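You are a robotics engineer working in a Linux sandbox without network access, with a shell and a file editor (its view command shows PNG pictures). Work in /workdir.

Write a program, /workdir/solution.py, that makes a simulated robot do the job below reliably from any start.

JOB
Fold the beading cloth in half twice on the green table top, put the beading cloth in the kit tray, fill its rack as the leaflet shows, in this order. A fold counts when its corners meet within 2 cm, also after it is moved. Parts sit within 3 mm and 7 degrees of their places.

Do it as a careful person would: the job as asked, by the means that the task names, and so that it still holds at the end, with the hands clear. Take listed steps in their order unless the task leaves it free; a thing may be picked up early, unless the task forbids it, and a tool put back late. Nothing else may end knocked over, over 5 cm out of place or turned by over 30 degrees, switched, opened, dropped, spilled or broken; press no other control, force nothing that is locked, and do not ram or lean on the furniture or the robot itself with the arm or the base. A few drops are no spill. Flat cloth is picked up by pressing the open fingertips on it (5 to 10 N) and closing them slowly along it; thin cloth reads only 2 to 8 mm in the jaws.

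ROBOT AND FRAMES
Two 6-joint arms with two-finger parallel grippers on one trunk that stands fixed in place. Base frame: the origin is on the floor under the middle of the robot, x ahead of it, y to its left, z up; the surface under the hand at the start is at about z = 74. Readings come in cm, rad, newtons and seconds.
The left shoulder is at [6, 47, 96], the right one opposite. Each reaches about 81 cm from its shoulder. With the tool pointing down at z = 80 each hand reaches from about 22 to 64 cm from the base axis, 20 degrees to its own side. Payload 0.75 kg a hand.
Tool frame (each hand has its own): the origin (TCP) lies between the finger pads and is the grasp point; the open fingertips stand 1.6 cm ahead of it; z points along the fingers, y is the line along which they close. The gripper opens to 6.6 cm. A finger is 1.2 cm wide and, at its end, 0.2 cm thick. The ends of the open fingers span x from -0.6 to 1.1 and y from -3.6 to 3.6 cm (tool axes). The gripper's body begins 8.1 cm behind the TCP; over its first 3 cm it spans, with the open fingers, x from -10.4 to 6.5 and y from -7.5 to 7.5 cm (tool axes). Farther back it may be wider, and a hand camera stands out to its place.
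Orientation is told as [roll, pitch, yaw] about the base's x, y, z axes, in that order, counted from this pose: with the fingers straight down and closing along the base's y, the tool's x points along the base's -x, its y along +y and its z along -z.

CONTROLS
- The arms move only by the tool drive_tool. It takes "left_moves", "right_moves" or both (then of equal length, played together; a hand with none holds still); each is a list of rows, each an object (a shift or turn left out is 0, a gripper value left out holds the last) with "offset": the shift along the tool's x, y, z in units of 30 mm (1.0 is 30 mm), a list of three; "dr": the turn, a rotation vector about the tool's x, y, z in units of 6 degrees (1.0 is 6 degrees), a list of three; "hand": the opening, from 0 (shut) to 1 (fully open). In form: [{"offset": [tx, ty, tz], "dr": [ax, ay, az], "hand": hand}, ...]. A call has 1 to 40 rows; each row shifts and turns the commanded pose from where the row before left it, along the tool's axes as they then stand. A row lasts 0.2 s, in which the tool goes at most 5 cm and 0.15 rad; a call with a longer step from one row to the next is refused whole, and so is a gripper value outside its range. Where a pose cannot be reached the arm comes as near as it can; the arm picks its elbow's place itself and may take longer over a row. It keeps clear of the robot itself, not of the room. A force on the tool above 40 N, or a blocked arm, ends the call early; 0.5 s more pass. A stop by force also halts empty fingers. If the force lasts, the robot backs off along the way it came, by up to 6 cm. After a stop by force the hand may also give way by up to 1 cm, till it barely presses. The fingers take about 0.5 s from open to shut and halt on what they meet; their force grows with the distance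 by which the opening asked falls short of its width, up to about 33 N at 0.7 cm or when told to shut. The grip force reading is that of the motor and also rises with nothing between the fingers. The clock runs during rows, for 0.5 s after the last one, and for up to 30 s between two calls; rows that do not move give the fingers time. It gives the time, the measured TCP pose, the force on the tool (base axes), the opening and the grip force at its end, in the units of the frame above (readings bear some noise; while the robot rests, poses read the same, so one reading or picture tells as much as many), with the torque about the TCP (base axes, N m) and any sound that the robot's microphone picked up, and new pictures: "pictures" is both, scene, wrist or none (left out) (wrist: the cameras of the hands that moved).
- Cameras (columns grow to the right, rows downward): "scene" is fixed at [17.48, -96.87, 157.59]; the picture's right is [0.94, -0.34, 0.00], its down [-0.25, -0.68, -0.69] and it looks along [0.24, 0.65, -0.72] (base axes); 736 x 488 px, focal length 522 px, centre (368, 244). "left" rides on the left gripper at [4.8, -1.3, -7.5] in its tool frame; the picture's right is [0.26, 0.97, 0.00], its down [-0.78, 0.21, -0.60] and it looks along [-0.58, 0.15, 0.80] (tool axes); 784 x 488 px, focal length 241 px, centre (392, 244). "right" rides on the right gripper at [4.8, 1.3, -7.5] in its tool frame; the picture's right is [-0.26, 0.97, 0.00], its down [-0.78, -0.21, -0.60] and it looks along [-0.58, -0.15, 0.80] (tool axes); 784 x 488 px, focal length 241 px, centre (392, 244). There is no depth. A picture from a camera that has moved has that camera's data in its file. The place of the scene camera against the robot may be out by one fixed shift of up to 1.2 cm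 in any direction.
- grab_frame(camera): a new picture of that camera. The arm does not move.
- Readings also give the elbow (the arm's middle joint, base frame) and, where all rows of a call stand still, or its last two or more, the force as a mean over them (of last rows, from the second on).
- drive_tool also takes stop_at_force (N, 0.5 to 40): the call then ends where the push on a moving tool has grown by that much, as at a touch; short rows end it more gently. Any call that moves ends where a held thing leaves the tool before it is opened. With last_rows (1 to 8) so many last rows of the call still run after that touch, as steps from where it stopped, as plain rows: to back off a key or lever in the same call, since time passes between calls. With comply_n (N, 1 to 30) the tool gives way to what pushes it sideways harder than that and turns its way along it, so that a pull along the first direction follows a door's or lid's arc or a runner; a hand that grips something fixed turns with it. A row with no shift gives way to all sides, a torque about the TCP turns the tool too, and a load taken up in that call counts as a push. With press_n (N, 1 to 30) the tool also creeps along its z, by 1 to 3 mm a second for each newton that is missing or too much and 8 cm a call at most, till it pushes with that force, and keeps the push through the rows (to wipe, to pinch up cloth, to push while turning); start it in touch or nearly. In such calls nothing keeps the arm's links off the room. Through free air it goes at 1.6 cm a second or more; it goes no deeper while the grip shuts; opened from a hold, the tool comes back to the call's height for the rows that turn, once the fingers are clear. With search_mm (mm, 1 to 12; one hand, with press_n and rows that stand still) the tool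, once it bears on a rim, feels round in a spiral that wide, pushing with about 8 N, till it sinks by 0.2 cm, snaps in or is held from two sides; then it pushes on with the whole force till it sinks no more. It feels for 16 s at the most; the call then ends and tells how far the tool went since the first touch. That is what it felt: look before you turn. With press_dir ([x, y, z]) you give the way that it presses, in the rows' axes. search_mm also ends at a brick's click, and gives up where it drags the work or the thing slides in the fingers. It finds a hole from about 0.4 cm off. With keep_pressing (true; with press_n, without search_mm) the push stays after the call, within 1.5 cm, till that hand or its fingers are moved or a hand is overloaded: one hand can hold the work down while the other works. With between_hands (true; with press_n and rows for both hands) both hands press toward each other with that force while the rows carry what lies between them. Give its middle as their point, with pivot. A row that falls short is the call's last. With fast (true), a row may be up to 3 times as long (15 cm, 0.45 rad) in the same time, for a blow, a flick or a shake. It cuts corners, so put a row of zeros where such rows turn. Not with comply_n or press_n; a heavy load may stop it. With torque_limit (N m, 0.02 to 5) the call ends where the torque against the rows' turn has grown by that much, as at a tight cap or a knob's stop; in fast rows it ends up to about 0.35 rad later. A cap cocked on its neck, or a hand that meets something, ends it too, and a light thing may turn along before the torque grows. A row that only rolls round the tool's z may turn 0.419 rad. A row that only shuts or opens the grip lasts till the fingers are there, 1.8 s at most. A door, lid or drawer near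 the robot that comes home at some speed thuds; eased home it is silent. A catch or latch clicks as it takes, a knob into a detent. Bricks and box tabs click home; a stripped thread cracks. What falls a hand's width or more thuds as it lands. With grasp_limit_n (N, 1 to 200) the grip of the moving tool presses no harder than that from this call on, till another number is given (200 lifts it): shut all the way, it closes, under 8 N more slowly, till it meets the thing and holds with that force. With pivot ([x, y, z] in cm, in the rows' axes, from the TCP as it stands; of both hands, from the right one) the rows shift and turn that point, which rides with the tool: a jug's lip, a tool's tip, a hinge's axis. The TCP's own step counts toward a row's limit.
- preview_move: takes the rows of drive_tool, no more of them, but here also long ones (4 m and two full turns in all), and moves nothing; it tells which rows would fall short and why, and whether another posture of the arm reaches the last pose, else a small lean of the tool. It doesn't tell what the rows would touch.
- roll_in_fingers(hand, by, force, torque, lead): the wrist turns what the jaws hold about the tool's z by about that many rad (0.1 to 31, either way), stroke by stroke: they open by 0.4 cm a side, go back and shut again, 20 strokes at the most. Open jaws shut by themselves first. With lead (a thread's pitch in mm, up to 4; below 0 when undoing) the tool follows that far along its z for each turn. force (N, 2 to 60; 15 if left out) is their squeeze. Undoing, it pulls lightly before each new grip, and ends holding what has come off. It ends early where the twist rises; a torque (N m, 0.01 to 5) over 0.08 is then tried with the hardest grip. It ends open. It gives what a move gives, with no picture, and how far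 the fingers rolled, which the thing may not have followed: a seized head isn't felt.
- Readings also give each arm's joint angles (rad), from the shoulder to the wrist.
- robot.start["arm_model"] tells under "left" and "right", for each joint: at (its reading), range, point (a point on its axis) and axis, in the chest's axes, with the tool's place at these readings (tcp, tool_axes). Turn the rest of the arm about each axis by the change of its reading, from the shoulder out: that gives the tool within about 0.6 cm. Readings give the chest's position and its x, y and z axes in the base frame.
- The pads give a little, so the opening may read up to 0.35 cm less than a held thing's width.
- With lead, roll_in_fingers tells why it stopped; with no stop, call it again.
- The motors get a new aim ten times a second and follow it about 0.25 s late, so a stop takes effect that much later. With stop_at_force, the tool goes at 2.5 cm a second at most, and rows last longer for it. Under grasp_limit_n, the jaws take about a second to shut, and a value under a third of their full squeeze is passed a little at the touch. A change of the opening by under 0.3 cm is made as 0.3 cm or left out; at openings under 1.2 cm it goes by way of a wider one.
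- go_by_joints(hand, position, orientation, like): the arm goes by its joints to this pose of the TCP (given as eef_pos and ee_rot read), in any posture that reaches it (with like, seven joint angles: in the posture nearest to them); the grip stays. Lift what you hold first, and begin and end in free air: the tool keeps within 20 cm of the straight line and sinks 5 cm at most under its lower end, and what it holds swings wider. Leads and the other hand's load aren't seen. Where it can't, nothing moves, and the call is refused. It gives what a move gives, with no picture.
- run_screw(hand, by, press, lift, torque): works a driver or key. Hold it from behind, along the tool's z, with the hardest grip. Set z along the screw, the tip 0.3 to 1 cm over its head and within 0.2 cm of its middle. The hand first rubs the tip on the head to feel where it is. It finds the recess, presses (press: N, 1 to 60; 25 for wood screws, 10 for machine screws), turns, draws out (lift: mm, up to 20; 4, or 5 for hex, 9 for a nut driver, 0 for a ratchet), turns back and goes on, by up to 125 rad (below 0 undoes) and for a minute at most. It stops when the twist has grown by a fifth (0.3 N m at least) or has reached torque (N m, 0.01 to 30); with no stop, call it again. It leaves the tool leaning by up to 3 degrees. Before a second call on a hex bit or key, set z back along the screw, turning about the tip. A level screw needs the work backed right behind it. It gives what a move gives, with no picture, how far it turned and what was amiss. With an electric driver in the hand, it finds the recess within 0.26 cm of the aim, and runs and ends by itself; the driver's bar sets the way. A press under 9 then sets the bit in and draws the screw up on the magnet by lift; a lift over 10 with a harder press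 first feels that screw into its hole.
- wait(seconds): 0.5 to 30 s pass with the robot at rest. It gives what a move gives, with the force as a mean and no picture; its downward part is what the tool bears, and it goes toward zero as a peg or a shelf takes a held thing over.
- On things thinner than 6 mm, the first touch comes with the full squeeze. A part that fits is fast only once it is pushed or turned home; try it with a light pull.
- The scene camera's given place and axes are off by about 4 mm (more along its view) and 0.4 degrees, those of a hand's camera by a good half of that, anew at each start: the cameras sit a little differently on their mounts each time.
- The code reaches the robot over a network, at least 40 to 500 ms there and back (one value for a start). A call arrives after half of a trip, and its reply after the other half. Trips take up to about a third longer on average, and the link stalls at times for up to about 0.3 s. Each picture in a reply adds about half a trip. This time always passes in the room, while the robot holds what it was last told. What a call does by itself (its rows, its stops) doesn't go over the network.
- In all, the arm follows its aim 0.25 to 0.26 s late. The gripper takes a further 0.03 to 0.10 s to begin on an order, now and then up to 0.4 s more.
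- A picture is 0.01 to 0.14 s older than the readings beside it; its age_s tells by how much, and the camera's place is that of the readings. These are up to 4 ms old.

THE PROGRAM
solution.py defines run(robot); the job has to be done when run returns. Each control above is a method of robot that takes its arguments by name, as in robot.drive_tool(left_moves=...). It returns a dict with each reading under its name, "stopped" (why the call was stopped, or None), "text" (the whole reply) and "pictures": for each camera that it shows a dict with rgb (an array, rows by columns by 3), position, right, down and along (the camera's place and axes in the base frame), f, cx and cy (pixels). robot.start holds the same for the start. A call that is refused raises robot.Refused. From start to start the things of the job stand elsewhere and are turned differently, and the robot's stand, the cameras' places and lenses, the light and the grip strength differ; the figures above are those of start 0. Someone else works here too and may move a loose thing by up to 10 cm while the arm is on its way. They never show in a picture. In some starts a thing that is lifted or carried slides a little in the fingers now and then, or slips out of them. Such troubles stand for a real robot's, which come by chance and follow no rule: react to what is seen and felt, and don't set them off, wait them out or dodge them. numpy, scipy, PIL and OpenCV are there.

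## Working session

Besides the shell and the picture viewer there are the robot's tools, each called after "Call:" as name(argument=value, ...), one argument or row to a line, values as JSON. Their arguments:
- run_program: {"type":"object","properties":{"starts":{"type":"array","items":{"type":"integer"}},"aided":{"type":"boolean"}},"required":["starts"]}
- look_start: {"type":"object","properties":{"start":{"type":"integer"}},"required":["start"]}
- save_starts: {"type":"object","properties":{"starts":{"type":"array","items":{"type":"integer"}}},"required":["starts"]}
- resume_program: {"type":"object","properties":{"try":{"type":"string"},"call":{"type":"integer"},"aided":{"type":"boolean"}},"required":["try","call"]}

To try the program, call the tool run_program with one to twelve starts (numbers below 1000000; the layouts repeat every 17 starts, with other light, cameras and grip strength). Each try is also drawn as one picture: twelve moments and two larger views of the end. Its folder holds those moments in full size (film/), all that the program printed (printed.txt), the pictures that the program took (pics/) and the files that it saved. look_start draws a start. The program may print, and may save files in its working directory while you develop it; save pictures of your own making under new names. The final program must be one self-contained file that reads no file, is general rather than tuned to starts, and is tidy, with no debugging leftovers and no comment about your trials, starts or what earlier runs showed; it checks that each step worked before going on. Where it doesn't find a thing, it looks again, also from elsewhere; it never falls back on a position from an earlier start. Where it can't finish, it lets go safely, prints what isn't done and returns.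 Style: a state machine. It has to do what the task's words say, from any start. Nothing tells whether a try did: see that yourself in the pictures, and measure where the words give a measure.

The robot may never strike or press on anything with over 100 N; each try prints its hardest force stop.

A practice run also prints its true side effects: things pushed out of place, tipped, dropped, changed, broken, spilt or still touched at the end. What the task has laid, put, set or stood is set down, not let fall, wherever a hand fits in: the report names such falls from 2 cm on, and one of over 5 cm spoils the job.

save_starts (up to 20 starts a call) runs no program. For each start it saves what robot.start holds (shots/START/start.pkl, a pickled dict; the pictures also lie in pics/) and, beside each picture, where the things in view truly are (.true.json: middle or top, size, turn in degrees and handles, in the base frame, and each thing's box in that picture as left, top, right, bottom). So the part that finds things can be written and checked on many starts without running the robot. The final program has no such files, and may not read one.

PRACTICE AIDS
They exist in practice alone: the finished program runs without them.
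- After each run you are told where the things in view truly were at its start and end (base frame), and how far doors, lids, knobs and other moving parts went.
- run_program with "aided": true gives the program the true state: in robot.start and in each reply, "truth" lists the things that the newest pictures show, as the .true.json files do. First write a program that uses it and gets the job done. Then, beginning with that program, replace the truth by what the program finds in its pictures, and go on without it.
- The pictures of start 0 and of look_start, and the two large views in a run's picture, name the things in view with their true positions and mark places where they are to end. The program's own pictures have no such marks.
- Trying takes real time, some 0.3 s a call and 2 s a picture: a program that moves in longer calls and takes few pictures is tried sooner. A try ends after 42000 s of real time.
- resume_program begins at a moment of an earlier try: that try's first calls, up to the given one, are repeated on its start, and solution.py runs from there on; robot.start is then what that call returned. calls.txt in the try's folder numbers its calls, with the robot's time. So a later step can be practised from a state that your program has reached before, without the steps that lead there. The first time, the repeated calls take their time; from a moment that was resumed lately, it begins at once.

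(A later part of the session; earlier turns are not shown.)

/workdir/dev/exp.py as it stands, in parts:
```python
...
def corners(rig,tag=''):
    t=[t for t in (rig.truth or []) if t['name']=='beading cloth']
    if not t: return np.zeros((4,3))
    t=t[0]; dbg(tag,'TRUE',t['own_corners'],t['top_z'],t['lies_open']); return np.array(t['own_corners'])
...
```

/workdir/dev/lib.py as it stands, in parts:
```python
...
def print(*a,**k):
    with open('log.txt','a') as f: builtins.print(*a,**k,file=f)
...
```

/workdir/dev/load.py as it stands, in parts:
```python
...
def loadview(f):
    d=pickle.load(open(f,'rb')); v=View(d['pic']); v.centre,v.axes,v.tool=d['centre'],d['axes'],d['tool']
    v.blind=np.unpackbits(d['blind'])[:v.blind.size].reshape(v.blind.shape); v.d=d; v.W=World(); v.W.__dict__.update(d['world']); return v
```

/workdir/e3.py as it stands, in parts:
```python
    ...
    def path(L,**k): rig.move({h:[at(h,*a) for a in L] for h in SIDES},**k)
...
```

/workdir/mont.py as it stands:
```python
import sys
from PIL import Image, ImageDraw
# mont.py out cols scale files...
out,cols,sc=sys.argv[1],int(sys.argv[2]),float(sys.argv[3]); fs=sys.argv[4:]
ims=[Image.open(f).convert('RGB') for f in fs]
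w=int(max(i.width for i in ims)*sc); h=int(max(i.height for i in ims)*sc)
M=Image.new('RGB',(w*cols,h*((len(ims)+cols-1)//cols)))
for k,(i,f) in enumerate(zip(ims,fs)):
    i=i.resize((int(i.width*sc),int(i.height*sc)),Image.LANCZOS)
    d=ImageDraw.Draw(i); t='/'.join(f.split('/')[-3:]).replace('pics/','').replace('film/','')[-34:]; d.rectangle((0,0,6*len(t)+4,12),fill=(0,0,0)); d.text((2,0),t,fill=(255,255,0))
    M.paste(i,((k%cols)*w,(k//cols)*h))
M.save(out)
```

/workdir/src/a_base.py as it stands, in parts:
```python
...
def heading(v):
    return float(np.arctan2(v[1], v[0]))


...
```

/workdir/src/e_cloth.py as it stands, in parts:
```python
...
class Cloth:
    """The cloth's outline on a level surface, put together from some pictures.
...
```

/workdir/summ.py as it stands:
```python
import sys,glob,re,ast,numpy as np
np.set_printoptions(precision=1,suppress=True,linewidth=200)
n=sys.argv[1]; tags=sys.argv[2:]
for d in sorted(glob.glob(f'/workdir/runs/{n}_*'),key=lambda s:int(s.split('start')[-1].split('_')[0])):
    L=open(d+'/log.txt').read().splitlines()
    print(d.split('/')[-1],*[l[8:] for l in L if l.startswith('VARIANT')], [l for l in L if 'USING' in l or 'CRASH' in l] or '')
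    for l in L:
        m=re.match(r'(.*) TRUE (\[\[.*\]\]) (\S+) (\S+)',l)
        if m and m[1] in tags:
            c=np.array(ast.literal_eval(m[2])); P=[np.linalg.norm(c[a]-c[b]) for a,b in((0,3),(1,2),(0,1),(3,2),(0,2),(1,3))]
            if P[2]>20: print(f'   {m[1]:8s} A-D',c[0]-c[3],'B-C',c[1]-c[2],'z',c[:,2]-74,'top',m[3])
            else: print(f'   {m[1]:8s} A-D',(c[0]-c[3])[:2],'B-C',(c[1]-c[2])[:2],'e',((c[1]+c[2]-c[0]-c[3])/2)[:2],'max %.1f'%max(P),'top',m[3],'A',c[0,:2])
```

View /workdir/v/a.png

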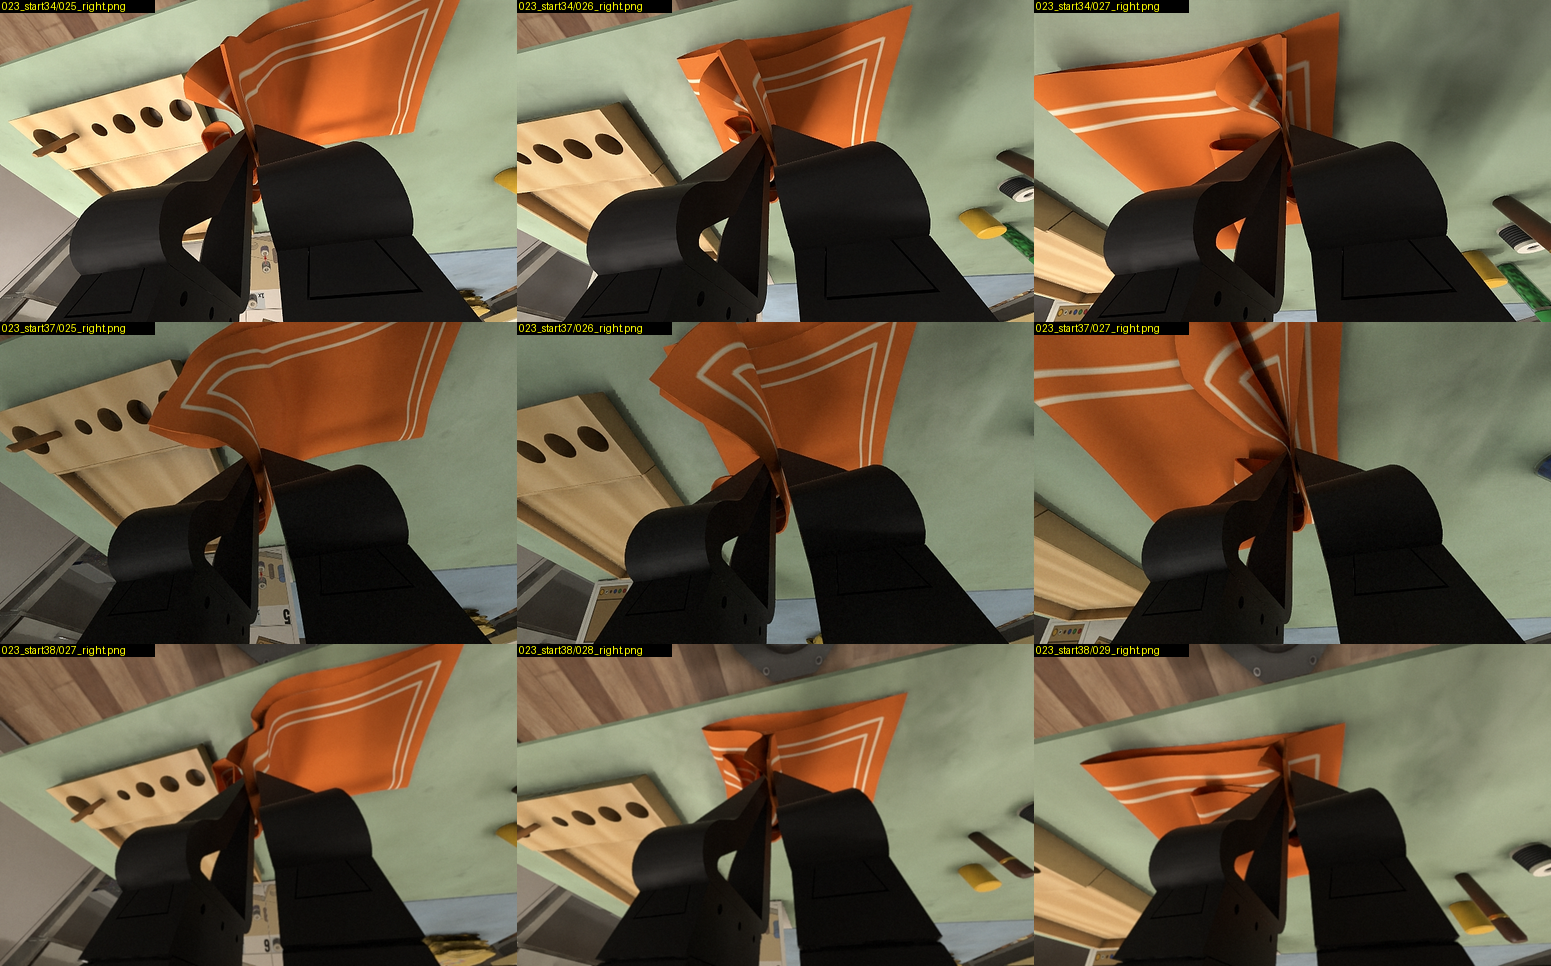

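```bash
cd /workdir; cat > t14.py <<'E'
import sys; sys.path.insert(0,'dev'); from load import *
import glob,re,ast
X,Y=np.eye(3)[:2]
for d in sorted(glob.glob('runs/023_start*')):
    txt=open(d+'/log.txt').read(); T={m[1]:np.array(ast.literal_eval(m[2])) for m in re.finditer(r'(?m)^(.*) TRUE (\[\[.*\]\]) ',txt)}
    V=sorted(glob.glob(d+'/v*_right.pkl'))[-4:]; out=[]
    for f in V[:2]:
        v=loadview(f); c=Cloth([v],np.array([37,0,74.]),span=26,z=74.25)
        t=np.array([t for t in v.d['truth'] if t['name']=='beading cloth'][0]['own_corners'])
        A=np.array([min(t[[0,3],0]),max(t[[0,3],1]),74]); out.append((c,A))
    (c1,A1),(c2,A2)=out; F=c1.corners[3]
    A3=np.array([min(T['FOLD2'][[0,3],0]),max(T['FOLD2'][[0,3],1]),74])
    print(d[-2:],re.search(r'VARIANT \d+ (.*)',txt)[1],'F-A1',(F-A1)[:2],c1.sure[3],'| own-A2',(c2.corners[0]-A2)[:2],c2.sure[[0,3]],'slide',(A2-A1)[:2],(A3-A2)[:2],'edge',np.degrees(heading(c2.corners[3]-c2.corners[0])).round(1))
E
python3 t14.py; python3 summ.py 023 FOLD2 pinch3 END
```

```text
34 (5, 'v') F-A1 [16.29 -0.12] True | own-A2 [-0.04 -0.07] [ True False] slide [0. 0.] [0.  0.1] edge -2.7
35 (5, 'u') F-A1 [15.93 -0.52] True | own-A2 [-0.1   0.23] [ True False] slide [0. 0.] [0.1 0.5] edge -4.0
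36 (3, 'v') F-A1 [16.43  1.16] True | own-A2 [-0.23  0.19] [ True False] slide [0. 0.] [0. 1.] edge -1.3
37 (8, 'v') F-A1 [16.1   0.11] True | own-A2 [ 2.25 -0.  ] [False False] slide [0. 0.] [-0.1  0.1] edge -1.5
38 (3, 'u') F-A1 [16.15 -0.65] True | own-A2 [0.16 0.15] [ True False] slide [0. 0.] [0.1 0.2] edge -4.3
39 (5, 'v') F-A1 [16.33 -0.47] True | own-A2 [0.05 0.19] [ True False] slide [0. 0.] [0.  0.1] edge -5.8
40 (5, 'u') F-A1 [16.26 -0.01] True | own-A2 [-0.1   0.35] [ True False] slide [0. 0.] [0.  0.2] edge -4.4
44 (8, 'v') F-A1 [16.11 -0.54] True | own-A2 [ 2.05 -0.2 ] [False False] slide [0. 0.] [-0.7  2.7] edge -2.7
45 (8, 'u') F-A1 [16.5   0.23] True | own-A2 [ 2.55 -0.35] [False False] slide [0. 0.] [-0.3  1.3] edge -0.8
46 (3, 'u') F-A1 [16.12  0.17] True | own-A2 [-0.51  0.76] [ True False] slide [0. 0.] [0.2 0.9] edge -4.2
47 (8, 'u') F-A1 [16.03 -0.5 ] True | own-A2 [ 2.4  -0.25] [False False] slide [0. 0.] [0.8 1.9] edge -2.1
48 (3, 'v') F-A1 [16.2  0.7] True | own-A2 [0.04 0.56] [ True False] slide [0.  0.1] [0.3 1. ] edge -3.3
023_start34 4 (5, 'v') ['USING TRUTH']
   FOLD2    A-D [-0.3  0.8] B-C [-0.4  0.4] e [0.2 0.7] max 1.5 top 77.3 A [27.3  3.8]
   pinch3   A-D [-0.4  0.8] B-C [-0.3  0.8] e [ 0.4 -0.1] max 1.6 top 78.6 A [27.9  4.7]
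   END      A-D [-0.6  0.3] B-C [-0.4  1.4] e [ 0.4 -0.8] max 2.3 top 77.9 A [ 40.8 -28.7]
023_start35 7 (5, 'u') ['USING TRUTH']
   FOLD2    A-D [-0.2  1. ] B-C [-0.2  0.5] e [0.5 0.8] max 1.6 top 77.3 A [28.3  4.5]
   pinch3   A-D [-0.2  1. ] B-C [-0.1  0.5] e [0.5 0.8] max 1.7 top 77.4 A [28.7  4.5]
   END      A-D [0.2 0. ] B-C [0.  0.5] e [1.  0.2] max 1.6 top 77.8 A [ 43.4 -26.8]
023_start36 9 (3, 'v') ['USING TRUTH']
   FOLD2    A-D [-0.6  0.9] B-C [-0.1  0.9] e [0.5 0.1] max 1.8 top 77.5 A [25.8  4.6]
   pinch3   A-D [-0.6  0.9] B-C [-0.3  1.2] e [ 0.7 -0.2] max 2.2 top 78.2 A [26.  5.]
   END      A-D [-0.6  0.5] B-C [-0.6  1.5] e [ 1.  -0.7] max 2.7 top 78.4 A [ 36.6 -23.1]
023_start37 5 (8, 'v') ['USING TRUTH']
   FOLD2    A-D [-0.4  0.8] B-C [-0.2  0.2] e [0.4 0.2] max 0.9 top 77.5 A [28.   3.8]
   pinch3   A-D [-0.4  0.8] B-C [-0.1  0.5] e [ 0.6 -0.4] max 1.3 top 78.7 A [28.1  4.3]
   END      A-D [-0.6  0.3] B-C [0.4 1. ] e [ 0.1 -1. ] max 1.6 top 77.5 A [ 40.  -29.2]
023_start38 0 (3, 'u') ['USING TRUTH']
   FOLD2    A-D [-0.2  0.9] B-C [-0.1  0.4] e [0.2 0.5] max 1.4 top 78.2 A [27.1  4.4]
   pinch3   A-D [-0.3  1. ] B-C [-0.1  0.5] e [0.2 0.2] max 1.1 top 77.7 A [26.6  3.2]
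   END      A-D [-0.4  0.4] B-C [0.  1.5] e [ 0.2 -0.9] max 2.3 top 78.6 A [ 42.8 -27. ]
023_start39 10 (5, 'v') ['USING TRUTH']
   FOLD2    A-D [-0.2  0.8] B-C [-0.3  0.3] e [0.1 0.4] max 1.4 top 77.2 A [27.9  3.9]
   pinch3   A-D [-0.3  0.9] B-C [-0.4  0.8] e [ 0.3 -0.2] max 1.7 top 78.4 A [28.4  4.6]
   END      A-D [-0.4  0.3] B-C [-0.3  1.2] e [ 0.1 -1. ] max 2.2 top 77.6 A [ 41.3 -28.6]
023_start40 1 (5, 'u') ['USING TRUTH']
   FOLD2    A-D [-0.4  0.9] B-C [-0.2  0.3] e [0.5 0.2] max 1.2 top 77.3 A [32.3  3.9]
   pinch3   A-D [-0.6  0.8] B-C [-0.6  0.3] e [0.6 0.2] max 1.5 top 77.5 A [31.5  2.7]
   END      A-D [-0.5  0.6] B-C [0.  1.6] e [ 0.4 -0.7] max 2.1 top 77.6 A [ 46.5 -22.4]
023_start44 11 (8, 'v') ['USING TRUTH']
   FOLD2    A-D [-0.4  0.9] B-C [-0.4  0. ] e [0.3 1.5] max 2.1 top 77.5 A [32.4 11.4]
   pinch3   A-D [-0.5  0.9] B-C [-0.4  0.3] e [0.4 1.3] max 1.9 top 77.8 A [33.3 11.5]
   END      A-D [-0.3 -0.1] B-C [-0.3  0.3] e [0.4 0.6] max 1.0 top 77.6 A [ 46.7 -20. ]
023_start45 8 (8, 'u') ['USING TRUTH']
   FOLD2    A-D [-0.6  0.7] B-C [-0.4  0.2] e [-0.1  3.4] max 3.8 top 77.6 A [32.6  5.8]
   pinch3   A-D [-0.8  0.7] B-C [-0.4  0.1] e [-0.9  3.2] max 3.9 top 77.5 A [31.9  3.5]
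   END      A-D [-0.6  0.6] B-C [0.8 3.3] e [-0.7  1.4] max 3.4 top 77.3 A [ 45.1 -27.7]
023_start46 6 (3, 'u') ['USING TRUTH']
   FOLD2    A-D [-0.5  0.8] B-C [0.1 0.7] e [ 0.6 -0.1] max 1.4 top 77.8 A [27.8  4.6]
   pinch3   A-D [-0.5  0.8] B-C [-0.1  0.7] e [ 0.7 -0.2] max 1.6 top 77.5 A [27.2  3.7]
   END      A-D [-0.3  0. ] B-C [1.  2.9] e [ 0.2 -1.5] max 3.2 top 78.2 A [ 38.2 -29.1]
023_start47 2 (8, 'u') ['USING TRUTH']
   FOLD2    A-D [-0.3  0.8] B-C [-0.3  0.2] e [0.6 1.2] max 1.8 top 77.3 A [28.9 10.2]
   pinch3   A-D [-0.3  0.9] B-C [-0.2  0.2] e [0.5 1.4] max 1.9 top 78.0 A [28.9  9.4]
   END      A-D [-0.8 -0.1] B-C [0.  1.1] e [-0.3  0.2] max 1.1 top 77.9 A [ 39.3 -20.4]
023_start48 3 (3, 'v') ['USING TRUTH']
   FOLD2    A-D [-0.3  0.8] B-C [-0.2  0.6] e [ 0.4 -0.4] max 1.6 top 78.1 A [27.1  4.7]
   pinch3   A-D [-0.4  0.7] B-C [-0.2  1.3] e [ 0.4 -0.8] max 2.2 top 78.3 A [26.6  4.7]
   END      A-D [-0.3  0.7] B-C [1.1 3.7] e [-0.3 -2. ] max 4.5 top 78.5 A [ 41.6 -22.5]
```

```bash
cd /workdir; cat crop.py; grep -h "FOLD2 TRUE\|END TRUE\|down2 TRUE" runs/023_start{34,35,39,40,37}/log.txt; python3 mont.py v/a.png 3 0.66 $(for s in 35 39 40; do ls runs/023_start$s/pics/*_right.png | tail -n 7 | sed -n '1p;3,4p'; done)
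```

```text
import sys
from PIL import Image, ImageDraw
# crop.py cols scale l,t,r,b files...
cols,sc=int(sys.argv[1]),float(sys.argv[2]); box=tuple(map(int,sys.argv[3].split(','))); fs=sys.argv[4:]
w,h=int((box[2]-box[0])*sc),int((box[3]-box[1])*sc)
M=Image.new('RGB',(w*cols,h*((len(fs)+cols-1)//cols)))
for k,f in enumerate(fs):
    i=Image.open(f).convert('RGB').crop(box).resize((w,h),Image.LANCZOS)
    d=ImageDraw.Draw(i); t='/'.join(f.split('/')[-3:]).replace('pics/','').replace('film/','')[-34:]; d.rectangle((0,0,6*len(t)+4,12),fill=(0,0,0)); d.text((2,0),t,fill=(255,255,0))
    M.paste(i,((k%cols)*w,(k//cols)*h))
M.save('/workdir/v/a.png')
down2 TRUE [[27.3, 3.8, 74.2], [27.9, 1.3, 78.6], [29.7, -2.5, 75.7], [27.6, 3.0, 74.1]] 78.6 0.26
FOLD2 TRUE [[27.3, 3.8, 74.3], [27.5, 4.3, 74.5], [27.9, 3.9, 75.2], [27.6, 3.0, 74.1]] 77.3 0.26
END TRUE [[40.8, -28.7, 74.7], [41.3, -29.0, 75.1], [41.7, -30.4, 76.0], [41.4, -29.0, 74.6]] 77.9 0.26
down2 TRUE [[28.3, 4.5, 74.2], [28.8, 1.9, 78.6], [30.5, -2.4, 75.6], [28.5, 3.5, 74.1]] 78.6 0.26
FOLD2 TRUE [[28.3, 4.5, 74.2], [28.8, 5.0, 74.5], [29.0, 4.5, 75.1], [28.5, 3.5, 74.1]] 77.3 0.27
END TRUE [[43.4, -26.8, 74.8], [44.3, -26.4, 74.9], [44.3, -26.9, 75.8], [43.2, -26.8, 74.6]] 77.8 0.25
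down2 TRUE [[27.8, 3.9, 74.2], [28.0, 1.6, 78.3], [29.5, -2.3, 75.2], [28.1, 3.1, 74.1]] 78.3 0.26
FOLD2 TRUE [[27.9, 3.9, 74.3], [28.0, 4.0, 74.4], [28.3, 3.7, 75.4], [28.1, 3.1, 74.1]] 77.2 0.26
END TRUE [[41.3, -28.6, 74.8], [41.5, -29.1, 74.9], [41.8, -30.3, 76.1], [41.7, -28.9, 74.6]] 77.6 0.26
down2 TRUE [[32.3, 3.9, 74.2], [32.7, 1.2, 78.4], [34.2, -2.6, 75.4], [32.7, 3.0, 74.1]] 78.6 0.26
FOLD2 TRUE [[32.3, 3.9, 74.2], [32.9, 3.8, 74.5], [33.1, 3.5, 75.0], [32.7, 3.0, 74.1]] 77.3 0.26
END TRUE [[46.5, -22.4, 74.8], [47.1, -22.6, 74.9], [47.1, -24.2, 75.8], [47.0, -23.0, 74.6]] 77.6 0.24
down2 TRUE [[28.0, 3.8, 74.2], [28.5, 2.1, 77.9], [31.1, -4.4, 74.7], [28.4, 3.0, 74.1]] 78.7 0.26
FOLD2 TRUE [[28.0, 3.8, 74.2], [28.5, 3.7, 74.4], [28.7, 3.5, 74.6], [28.4, 3.0, 74.1]] 77.5 0.26
END TRUE [[40.0, -29.2, 74.8], [40.6, -29.8, 74.9], [40.2, -30.8, 75.1], [40.6, -29.5, 74.6]] 77.5 0.27
```

View /workdir/v/a.png

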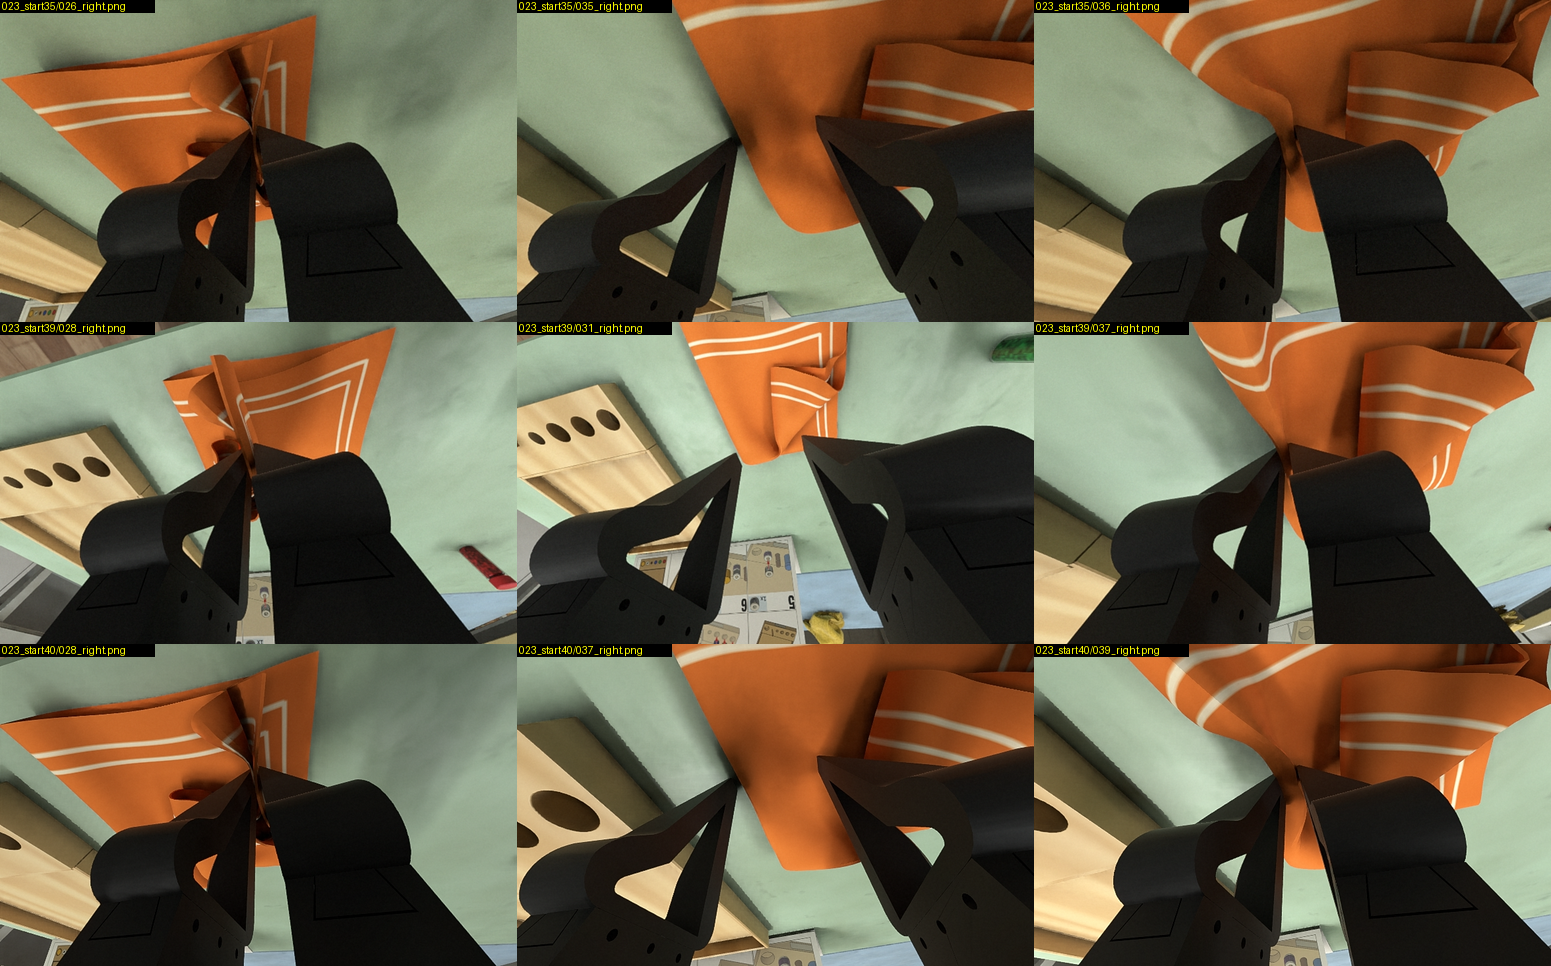

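```bash
cd /workdir; python3 crop.py 6 0.8 150,0,470,300 $(for s in 34 35 39 40 37 44 45 47 36 38 46 48; do python3 - <<E
import glob,re,pickle
V=sorted(glob.glob('runs/023_start$s/v*_right.pkl'))[-2]
import cv2
d=pickle.load(open(V,'rb')); cv2.imwrite('v/f2_$s.png',d['pic']['rgb'][...,::-1]); print('v/f2_$s.png')
V=sorted(glob.glob('runs/023_start$s/v*_right.pkl'))[-1]
d=pickle.load(open(V,'rb')); cv2.imwrite('v/en_$s.png',d['pic']['rgb'][...,::-1]); print('v/en_$s.png')
E
done)
```

```text
(no output)
```

View /workdir/v/a.png

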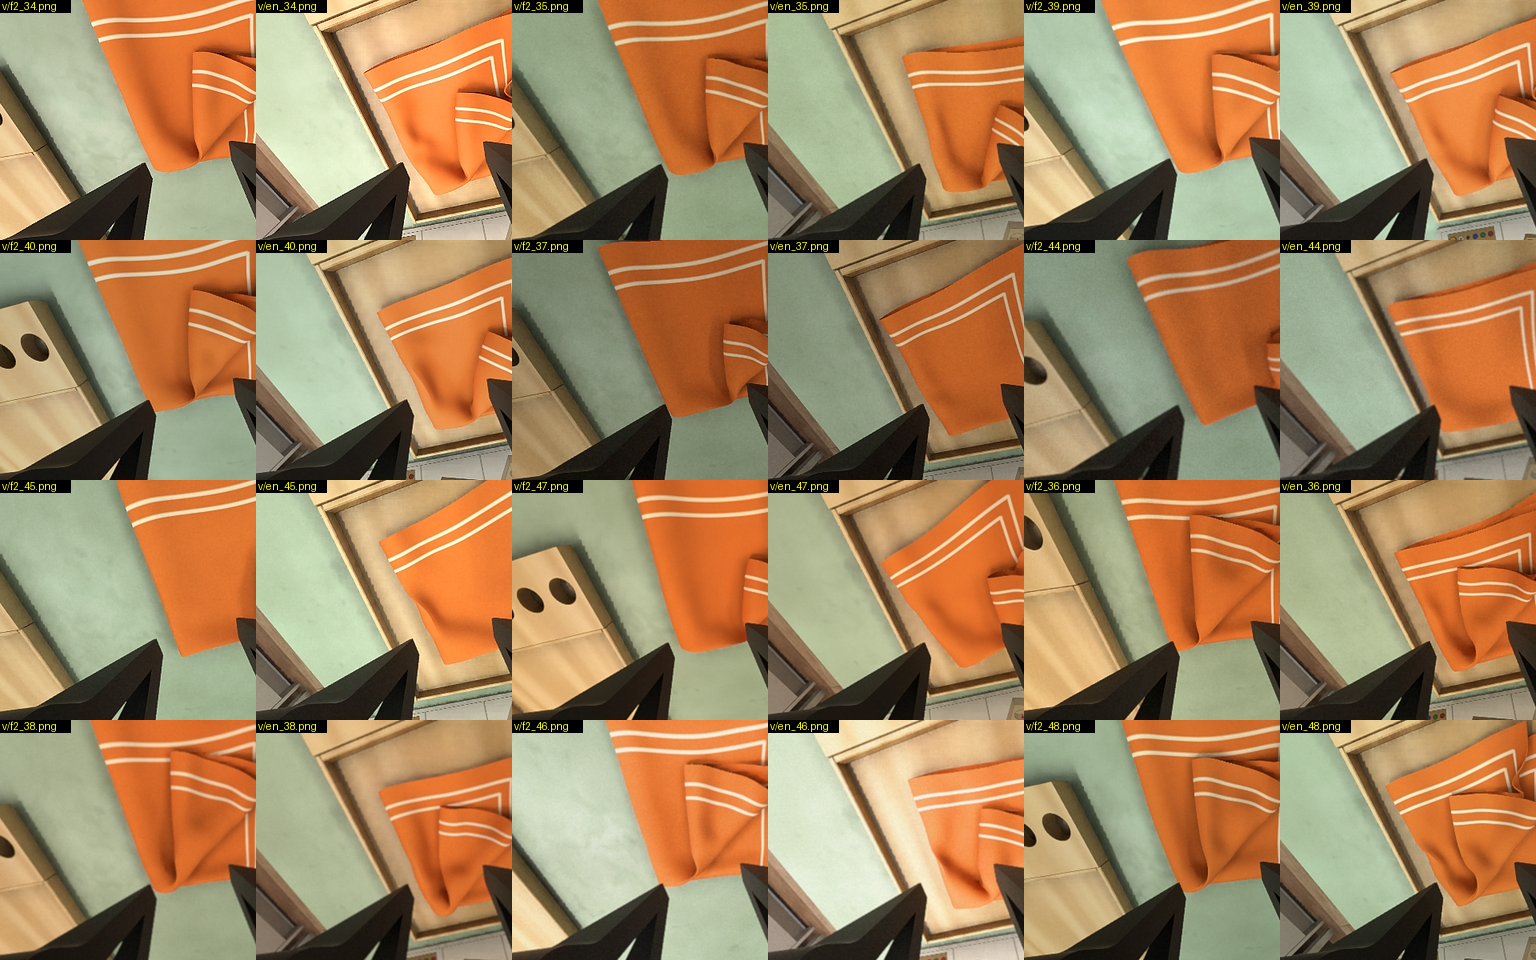

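```bash
cd /workdir
sed -n '/def fold2/,/def carry/p' e13.py | cut -c1-260; python3 summ.py 020 FOLD2 | cut -c1-110 | paste - - ; sed -n '/def fold2/,/def /p' e11.py | cut -c1-260
```

```text
def fold2(rig,hem,inset=2.0,gx=8.45,gy=3.5):
    W=rig.world; vs={h:rig.view(h) for h in SIDES}; c=Cloth(vs.values(),hem+X*8,span=26,z=74.3); dbg('own',c.corners[:,:2].ravel(),c.sure)
    ey=unit(c.corners[0]-c.corners[1]); ex=np.cross(ey,UP); R=attitude(heading(ex)); v=vs['right']
    for k in range(4):
        cr=Cloth([v],hem+X*8,span=26,z=74.3); B=cr.corners[1]; dbg('ownB',B,cr.sure)
        P=cr.rim(B+ex*8.0+ey*5,-ey)+ey*inset
        rig.move({'left':[(np.array([33,28,96.]),attitude(0))],'right':[(P+UP*6,R)]})
        if gather(rig,{'right':(at_height(P,TABLE_Z+0.3+TIP),R)},4.2,8,least=0.6*(k<3)): break
        rig.go('right',P+ey*3-ex*2+UP*16,R,rest=2,pictures='both'); v=rig.view('right'); corners(rig,'again2')
    corners(rig,'pinch2')
    T=at_height(tip(rig,'right'),TABLE_Z); yL=max(W.tray[1]+TRAY_HALF+16,-3.0); s=max(0,T[1]+28.2-yL)
    at=lambda O,a,z,*w: (*reaching('right',O+ey*a+UP*z,R,ex),*w)
    rig.move({'right':[at(T,1.5,6),at(T,5-s/2,11),at(T,7-s,12),at(T,12-s,13)]},step=2,rest=2,pictures='both'); tr=corners(rig,'top2')
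    c=Cloth([rig.view('right')],hem+X*8,span=26,z=74.3); F=c.corners[np.argmax(c.corners@(X*0.3+Y))]; dbg('ownF',c.corners[:,:2].ravel(),c.sure)
    Gl=at_height(c.rim(F-ex*gx-ey*5,ey)-ey*gy,TABLE_Z)
    rig.move({'right':[at(Gl,-8,9)]},step=2,rest=1); rig.aim['right']=rig.reading('right')
    rig.move({'right':[at(Gl,-2,3.6),at(Gl,0,1.8)]},step=1.5,rest=1); dbg('TIP',tip(rig,'right'),Gl)
    rig.move({'right':[at(Gl,1,1.8,1.5),at(Gl,2.5,2.0,3.5),at(Gl,5,2.6,4.5),at(Gl,5,8,4.5)]},step=1.2)
    rig.move({'right':[at(Gl+ex*1,-6,15,4.2)]},rest=2,pictures='both'); report(corners(rig,'FOLD2')); rig.view('right')
    if [t for t in rig.truth if t['name']=='beading cloth'][0]['top_z']>76.8:
        S=Gl+ex*5.0
        rig.move({'right':[at(S,-7,7,0),at(S,-7,2.6,0)]},step=2.5,rest=1); rig.aim['right']=rig.reading('right')
        rig.move({'right':[at(S,0,2.4),at(S,6,2.2),at(S,7,6),at(Gl+ex*1,-6,15,4.2)]},step=2,rest=2,pictures='both'); report(corners(rig,'STROKED'))
    return Gl
def carry(rig,Gl,V):
020_start34 10 b 	   FOLD2    A-D [-0.3  0.7] B-C [-0.3  0.6] e [-0.5  0.2] max 1.2 top 77.1 A [28.6  0. ]
020_start35 5 c 	   FOLD2    A-D [-0.4  0.5] B-C [-0.2  0.4] e [-1.9 -1. ] max 2.3 top 76.9 A [28.1 -0.4]
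020_start36 6 a 	   FOLD2    A-D [-0.5  0.7] B-C [-0.4  0.7] e [-0.1 -0.4] max 1.3 top 76.3 A [27.9  1.1]
020_start37 3 a 	   FOLD2    A-D [-1.  -0.5] B-C [-0.2  1. ] e [-4.4 -2.4] max 5.7 top 76.4 A [28.6 -2.1]
020_start40 11 c 	   FOLD2    A-D [-3.2 -3.3] B-C [ 6.4 14.5] e [-2.6 -7.2] max 17.7 top 77.4 A [30.7  2.3]
020_start41 8 c 	   FOLD2    A-D [-0.3  0.5] B-C [-0.6  0.5] e [-1.1 -0.5] max 1.5 top 76.9 A [28.3 -0.2]
020_start44 9 a 	   FOLD2    A-D [-5.1 -4.3] B-C [10.1  9.5] e [ 0.3 -8.5] max 18.5 top 76.7 A [29.   8.7]
020_start45 1 b 	   FOLD2    A-D [-3.9 -4.3] B-C [ 6.2 15.3] e [-1.2 -4. ] max 16.8 top 76.8 A [29.   1.1]
020_start46 7 b 	   FOLD2    A-D [-0.6  0.7] B-C [-0.3  0.7] e [ 0.4 -0.1] max 1.2 top 76.1 A [28.2 -0.6]
020_start47 2 c 	   FOLD2    A-D [-0.3  0.6] B-C [0.7 1.1] e [ 0.2 -0. ] max 1.3 top 78.6 A [27.9  6.3]
020_start48 4 b 	   FOLD2    A-D [-2.1 -1.8] B-C [ 5.5 15.9] e [-2.4 -9.3] max 19.2 top 77.6 A [28.9  2.9]
020_start49 0 a 	   FOLD2    A-D [-0.2  0.9] B-C [-0.7  0.5] e [0.2 0.1] max 1.0 top 76.2 A [27.9  0.5]
def fold2(rig,hem,gx=7.4,gy=5.0):
    W=rig.world; vs={h:rig.view(h) for h in SIDES}; c=Cloth(vs.values(),hem+X*8,span=26,z=74.3); dbg('own',c.corners[:,:2].ravel(),c.sure)
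    ey=unit(c.corners[0]-c.corners[1]); ex=np.cross(ey,UP); R=attitude(heading(ex))
    cr=Cloth([vs['right']],hem+X*8,span=26,z=74.3); B=cr.corners[1]; dbg('ownB',B,cr.sure)
    P=cr.rim(B+ex*8.0+ey*5,-ey)+ey*2.0
    rig.move({'left':[(np.array([33,28,96.]),attitude(0))],'right':[(P+UP*6,R)]})
    gather(rig,{'right':(at_height(P,TABLE_Z+0.3+TIP),R)},4.2,8); corners(rig,'pinch2')
    T=at_height(tip(rig,'right'),TABLE_Z); yL=max(W.tray[1]+TRAY_HALF+19,0.0); s=max(0,T[1]+28.2-yL)
    at=lambda O,a,z,*w: (*reaching('right',O+ey*a+UP*z,R,ex),*w)
    rig.move({'right':[at(T,1,4),at(T,4-s/2,9),at(T,7-s,12),at(T,12-s,13)]},step=2,rest=2,pictures='both'); tr=corners(rig,'top2')
    c=Cloth([rig.view('right')],hem+X*8,span=26,z=74.3); A=c.corners[0]; dbg('ownA',c.corners[:,:2].ravel(),c.sure,'expected',T+ey*(29.4-s)-ex*8)
    if not c.sure[0] or norm((A-T+ex*8)@ex)>2: A=np.array([min(tr[[0,3],0]),max(tr[[0,3],1]),74]); dbg('USING TRUTH')
    Gl=at_height(A+ex*gx-ey*gy,TABLE_Z)
    rig.move({'right':[at(Gl,-7,9)]},step=2,rest=1); rig.aim['right']=rig.reading('right')
    rig.move({'right':[at(Gl,-2,3.6),at(Gl,0,1.8)]},step=1.5,rest=1); dbg('TIP',tip(rig,'right'),Gl)
    rig.move({'right':[at(Gl,1,1.8,1.5),at(Gl,2.5,2.0,3.5),at(Gl,5,2.6,4.5),at(Gl,5,8,4.5)]},step=1.2)
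    rig.move({'right':[at(Gl-ex*1,-6,15,4.2)]},rest=2,pictures='both'); report(corners(rig,'FOLD2')); rig.view('right')
    S=Gl+ex*5.6
    rig.move({'right':[at(S,-6,7,0),at(S,-6,2.6,0)]},step=2.5,rest=1); rig.aim['right']=rig.reading('right')
    rig.move({'right':[at(S,0,2.4),at(S,6,2.2),at(S,7,6),at(Gl-ex*1,-6,15,4.2)]},step=2,rest=2,pictures='both'); report(corners(rig,'STROKED'))
    return Gl
def carry(rig,Gl,inset):
```

```bash
cd /workdir; for s in 34 37 44 47; do grep "top2 TRUE\|down2 TRUE" runs/023_start$s/log.txt; done; python3 - <<'E'
import json,glob
for s in (34,37,44,47):
    print(s,[f[-13:-10] for f in sorted(glob.glob(f'runs/023_start{s}/pics/*_scene.png'))]); print(json.load(open(f'runs/023_start{s}/pics/000_scene.json')))
E
```

```text
top2 TRUE [[27.3, 3.7, 74.3], [29.3, -15.9, 89.6], [30.8, -19.0, 86.7], [27.7, 3.0, 74.1]] 89.6 0.36
down2 TRUE [[27.3, 3.8, 74.2], [27.9, 1.3, 78.6], [29.7, -2.5, 75.7], [27.6, 3.0, 74.1]] 78.6 0.26
top2 TRUE [[28.1, 3.7, 74.2], [33.6, -21.8, 86.3], [34.0, -22.2, 86.0], [28.4, 2.9, 74.1]] 89.1 0.38
down2 TRUE [[28.0, 3.8, 74.2], [28.5, 2.1, 77.9], [31.1, -4.4, 74.7], [28.4, 3.0, 74.1]] 78.7 0.26
top2 TRUE [[33.1, 8.7, 74.2], [37.6, -17.4, 85.9], [38.1, -17.6, 85.7], [33.4, 7.8, 74.1]] 88.6 0.38
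down2 TRUE [[32.8, 9.1, 74.2], [33.1, 4.0, 78.4], [35.2, 1.0, 74.7], [33.2, 8.2, 74.1]] 78.7 0.25
top2 TRUE [[28.1, 8.3, 74.2], [31.0, -16.5, 87.2], [31.6, -16.8, 86.7], [28.4, 7.5, 74.1]] 88.7 0.38
down2 TRUE [[28.1, 8.4, 74.2], [28.7, 6.7, 78.6], [30.8, 0.4, 75.2], [28.4, 7.6, 74.1]] 78.6 0.25
34 ['000', '011', '012', '016', '024', '025', '026', '027', '029', '035', '036', '038', '040']
{'position': [15.95, -114.13, 117.58], 'right': [0.9473, -0.3205, 0.0], 'down': [-0.1222, -0.3613, -0.9244], 'along': [0.2963, 0.8757, -0.3814], 'f': 645.4, 'cx': 368.0, 'cy': 244.0, 'age_s': 0.032}
37 ['000', '011', '012', '016', '024', '025', '026', '027', '029', '035', '036', '038', '040']
{'position': [-11.01, -135.18, 142.72], 'right': [0.9139, -0.406, 0.0], 'down': [-0.1847, -0.4158, -0.8905], 'along': [0.3616, 0.8138, -0.4549], 'f': 670.4, 'cx': 368.0, 'cy': 244.0, 'age_s': 0.032}
44 ['000', '016', '017', '021', '031', '032', '033', '034', '036', '043', '044', '046', '048']
{'position': [-40.69, 135.93, 204.86], 'right': [-0.8224, -0.5688, 0.0], 'down': [-0.3469, 0.5016, -0.7925], 'along': [0.4508, -0.6518, -0.6099], 'f': 670.4, 'cx': 368.0, 'cy': 244.0, 'age_s': 0.105}
47 ['000', '011', '012', '016', '026', '027', '028', '029', '031', '040', '041', '043', '045']
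{'position': [-36.12, -149.46, 169.09], 'right': [0.8709, -0.4915, 0.0], 'down': [-0.2318, -0.4107, -0.8818], 'along': [0.4334, 0.768, -0.4716], 'f': 670.4, 'cx': 368.0, 'cy': 244.0, 'age_s': 0.033}
```

```bash
cd /workdir; cat > sc.py <<'E'
import sys,glob,json,numpy as np,cv2
# sc.py RUN k1,k2.. x,y,z half cols size starts...: crops of scene pictures round a point
run,ks,pt,half,cols,size=sys.argv[1:7]; pt=np.array(pt.split(','),float); half=float(half); cols=int(cols); size=int(size); ims=[]
for s in sys.argv[7:]:
    F=sorted(glob.glob(f'runs/{run}_start{s}/pics/*_scene.png')); c=json.load(open(F[0][:-3]+'json'))
    q=np.array([c['right'],c['down'],c['along']])@(pt-c['position']); u=q[:2]/q[2]*c['f']+[c['cx'],c['cy']]; h=half/q[2]*c['f']; k=size/2/h
    for j in ks.split(','):
        try: f=F[int(j)]
        except IndexError: ims.append(np.zeros((size*3//4,size,3),np.uint8)); continue
        im=cv2.warpAffine(cv2.imread(f),np.array([[k,0,size/2-k*u[0]],[0,k,size*3/8-k*u[1]]]),(size,size*3//4),flags=cv2.INTER_CUBIC)
        cv2.putText(im,f'{s}/{f[-13:-10]}',(2,12),0,0.45,(0,255,255),1); ims.append(im)
ims+=[ims[0]*0]*(-len(ims)%cols)
cv2.imwrite('v/a.png',np.vstack([np.hstack(ims[i:i+cols]) for i in range(0,len(ims),cols)]))
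E
python3 sc.py 023 4,5,6,7,8 37,-5,79 19 5 310 37 47 44 45
```

```text
(no output)
```

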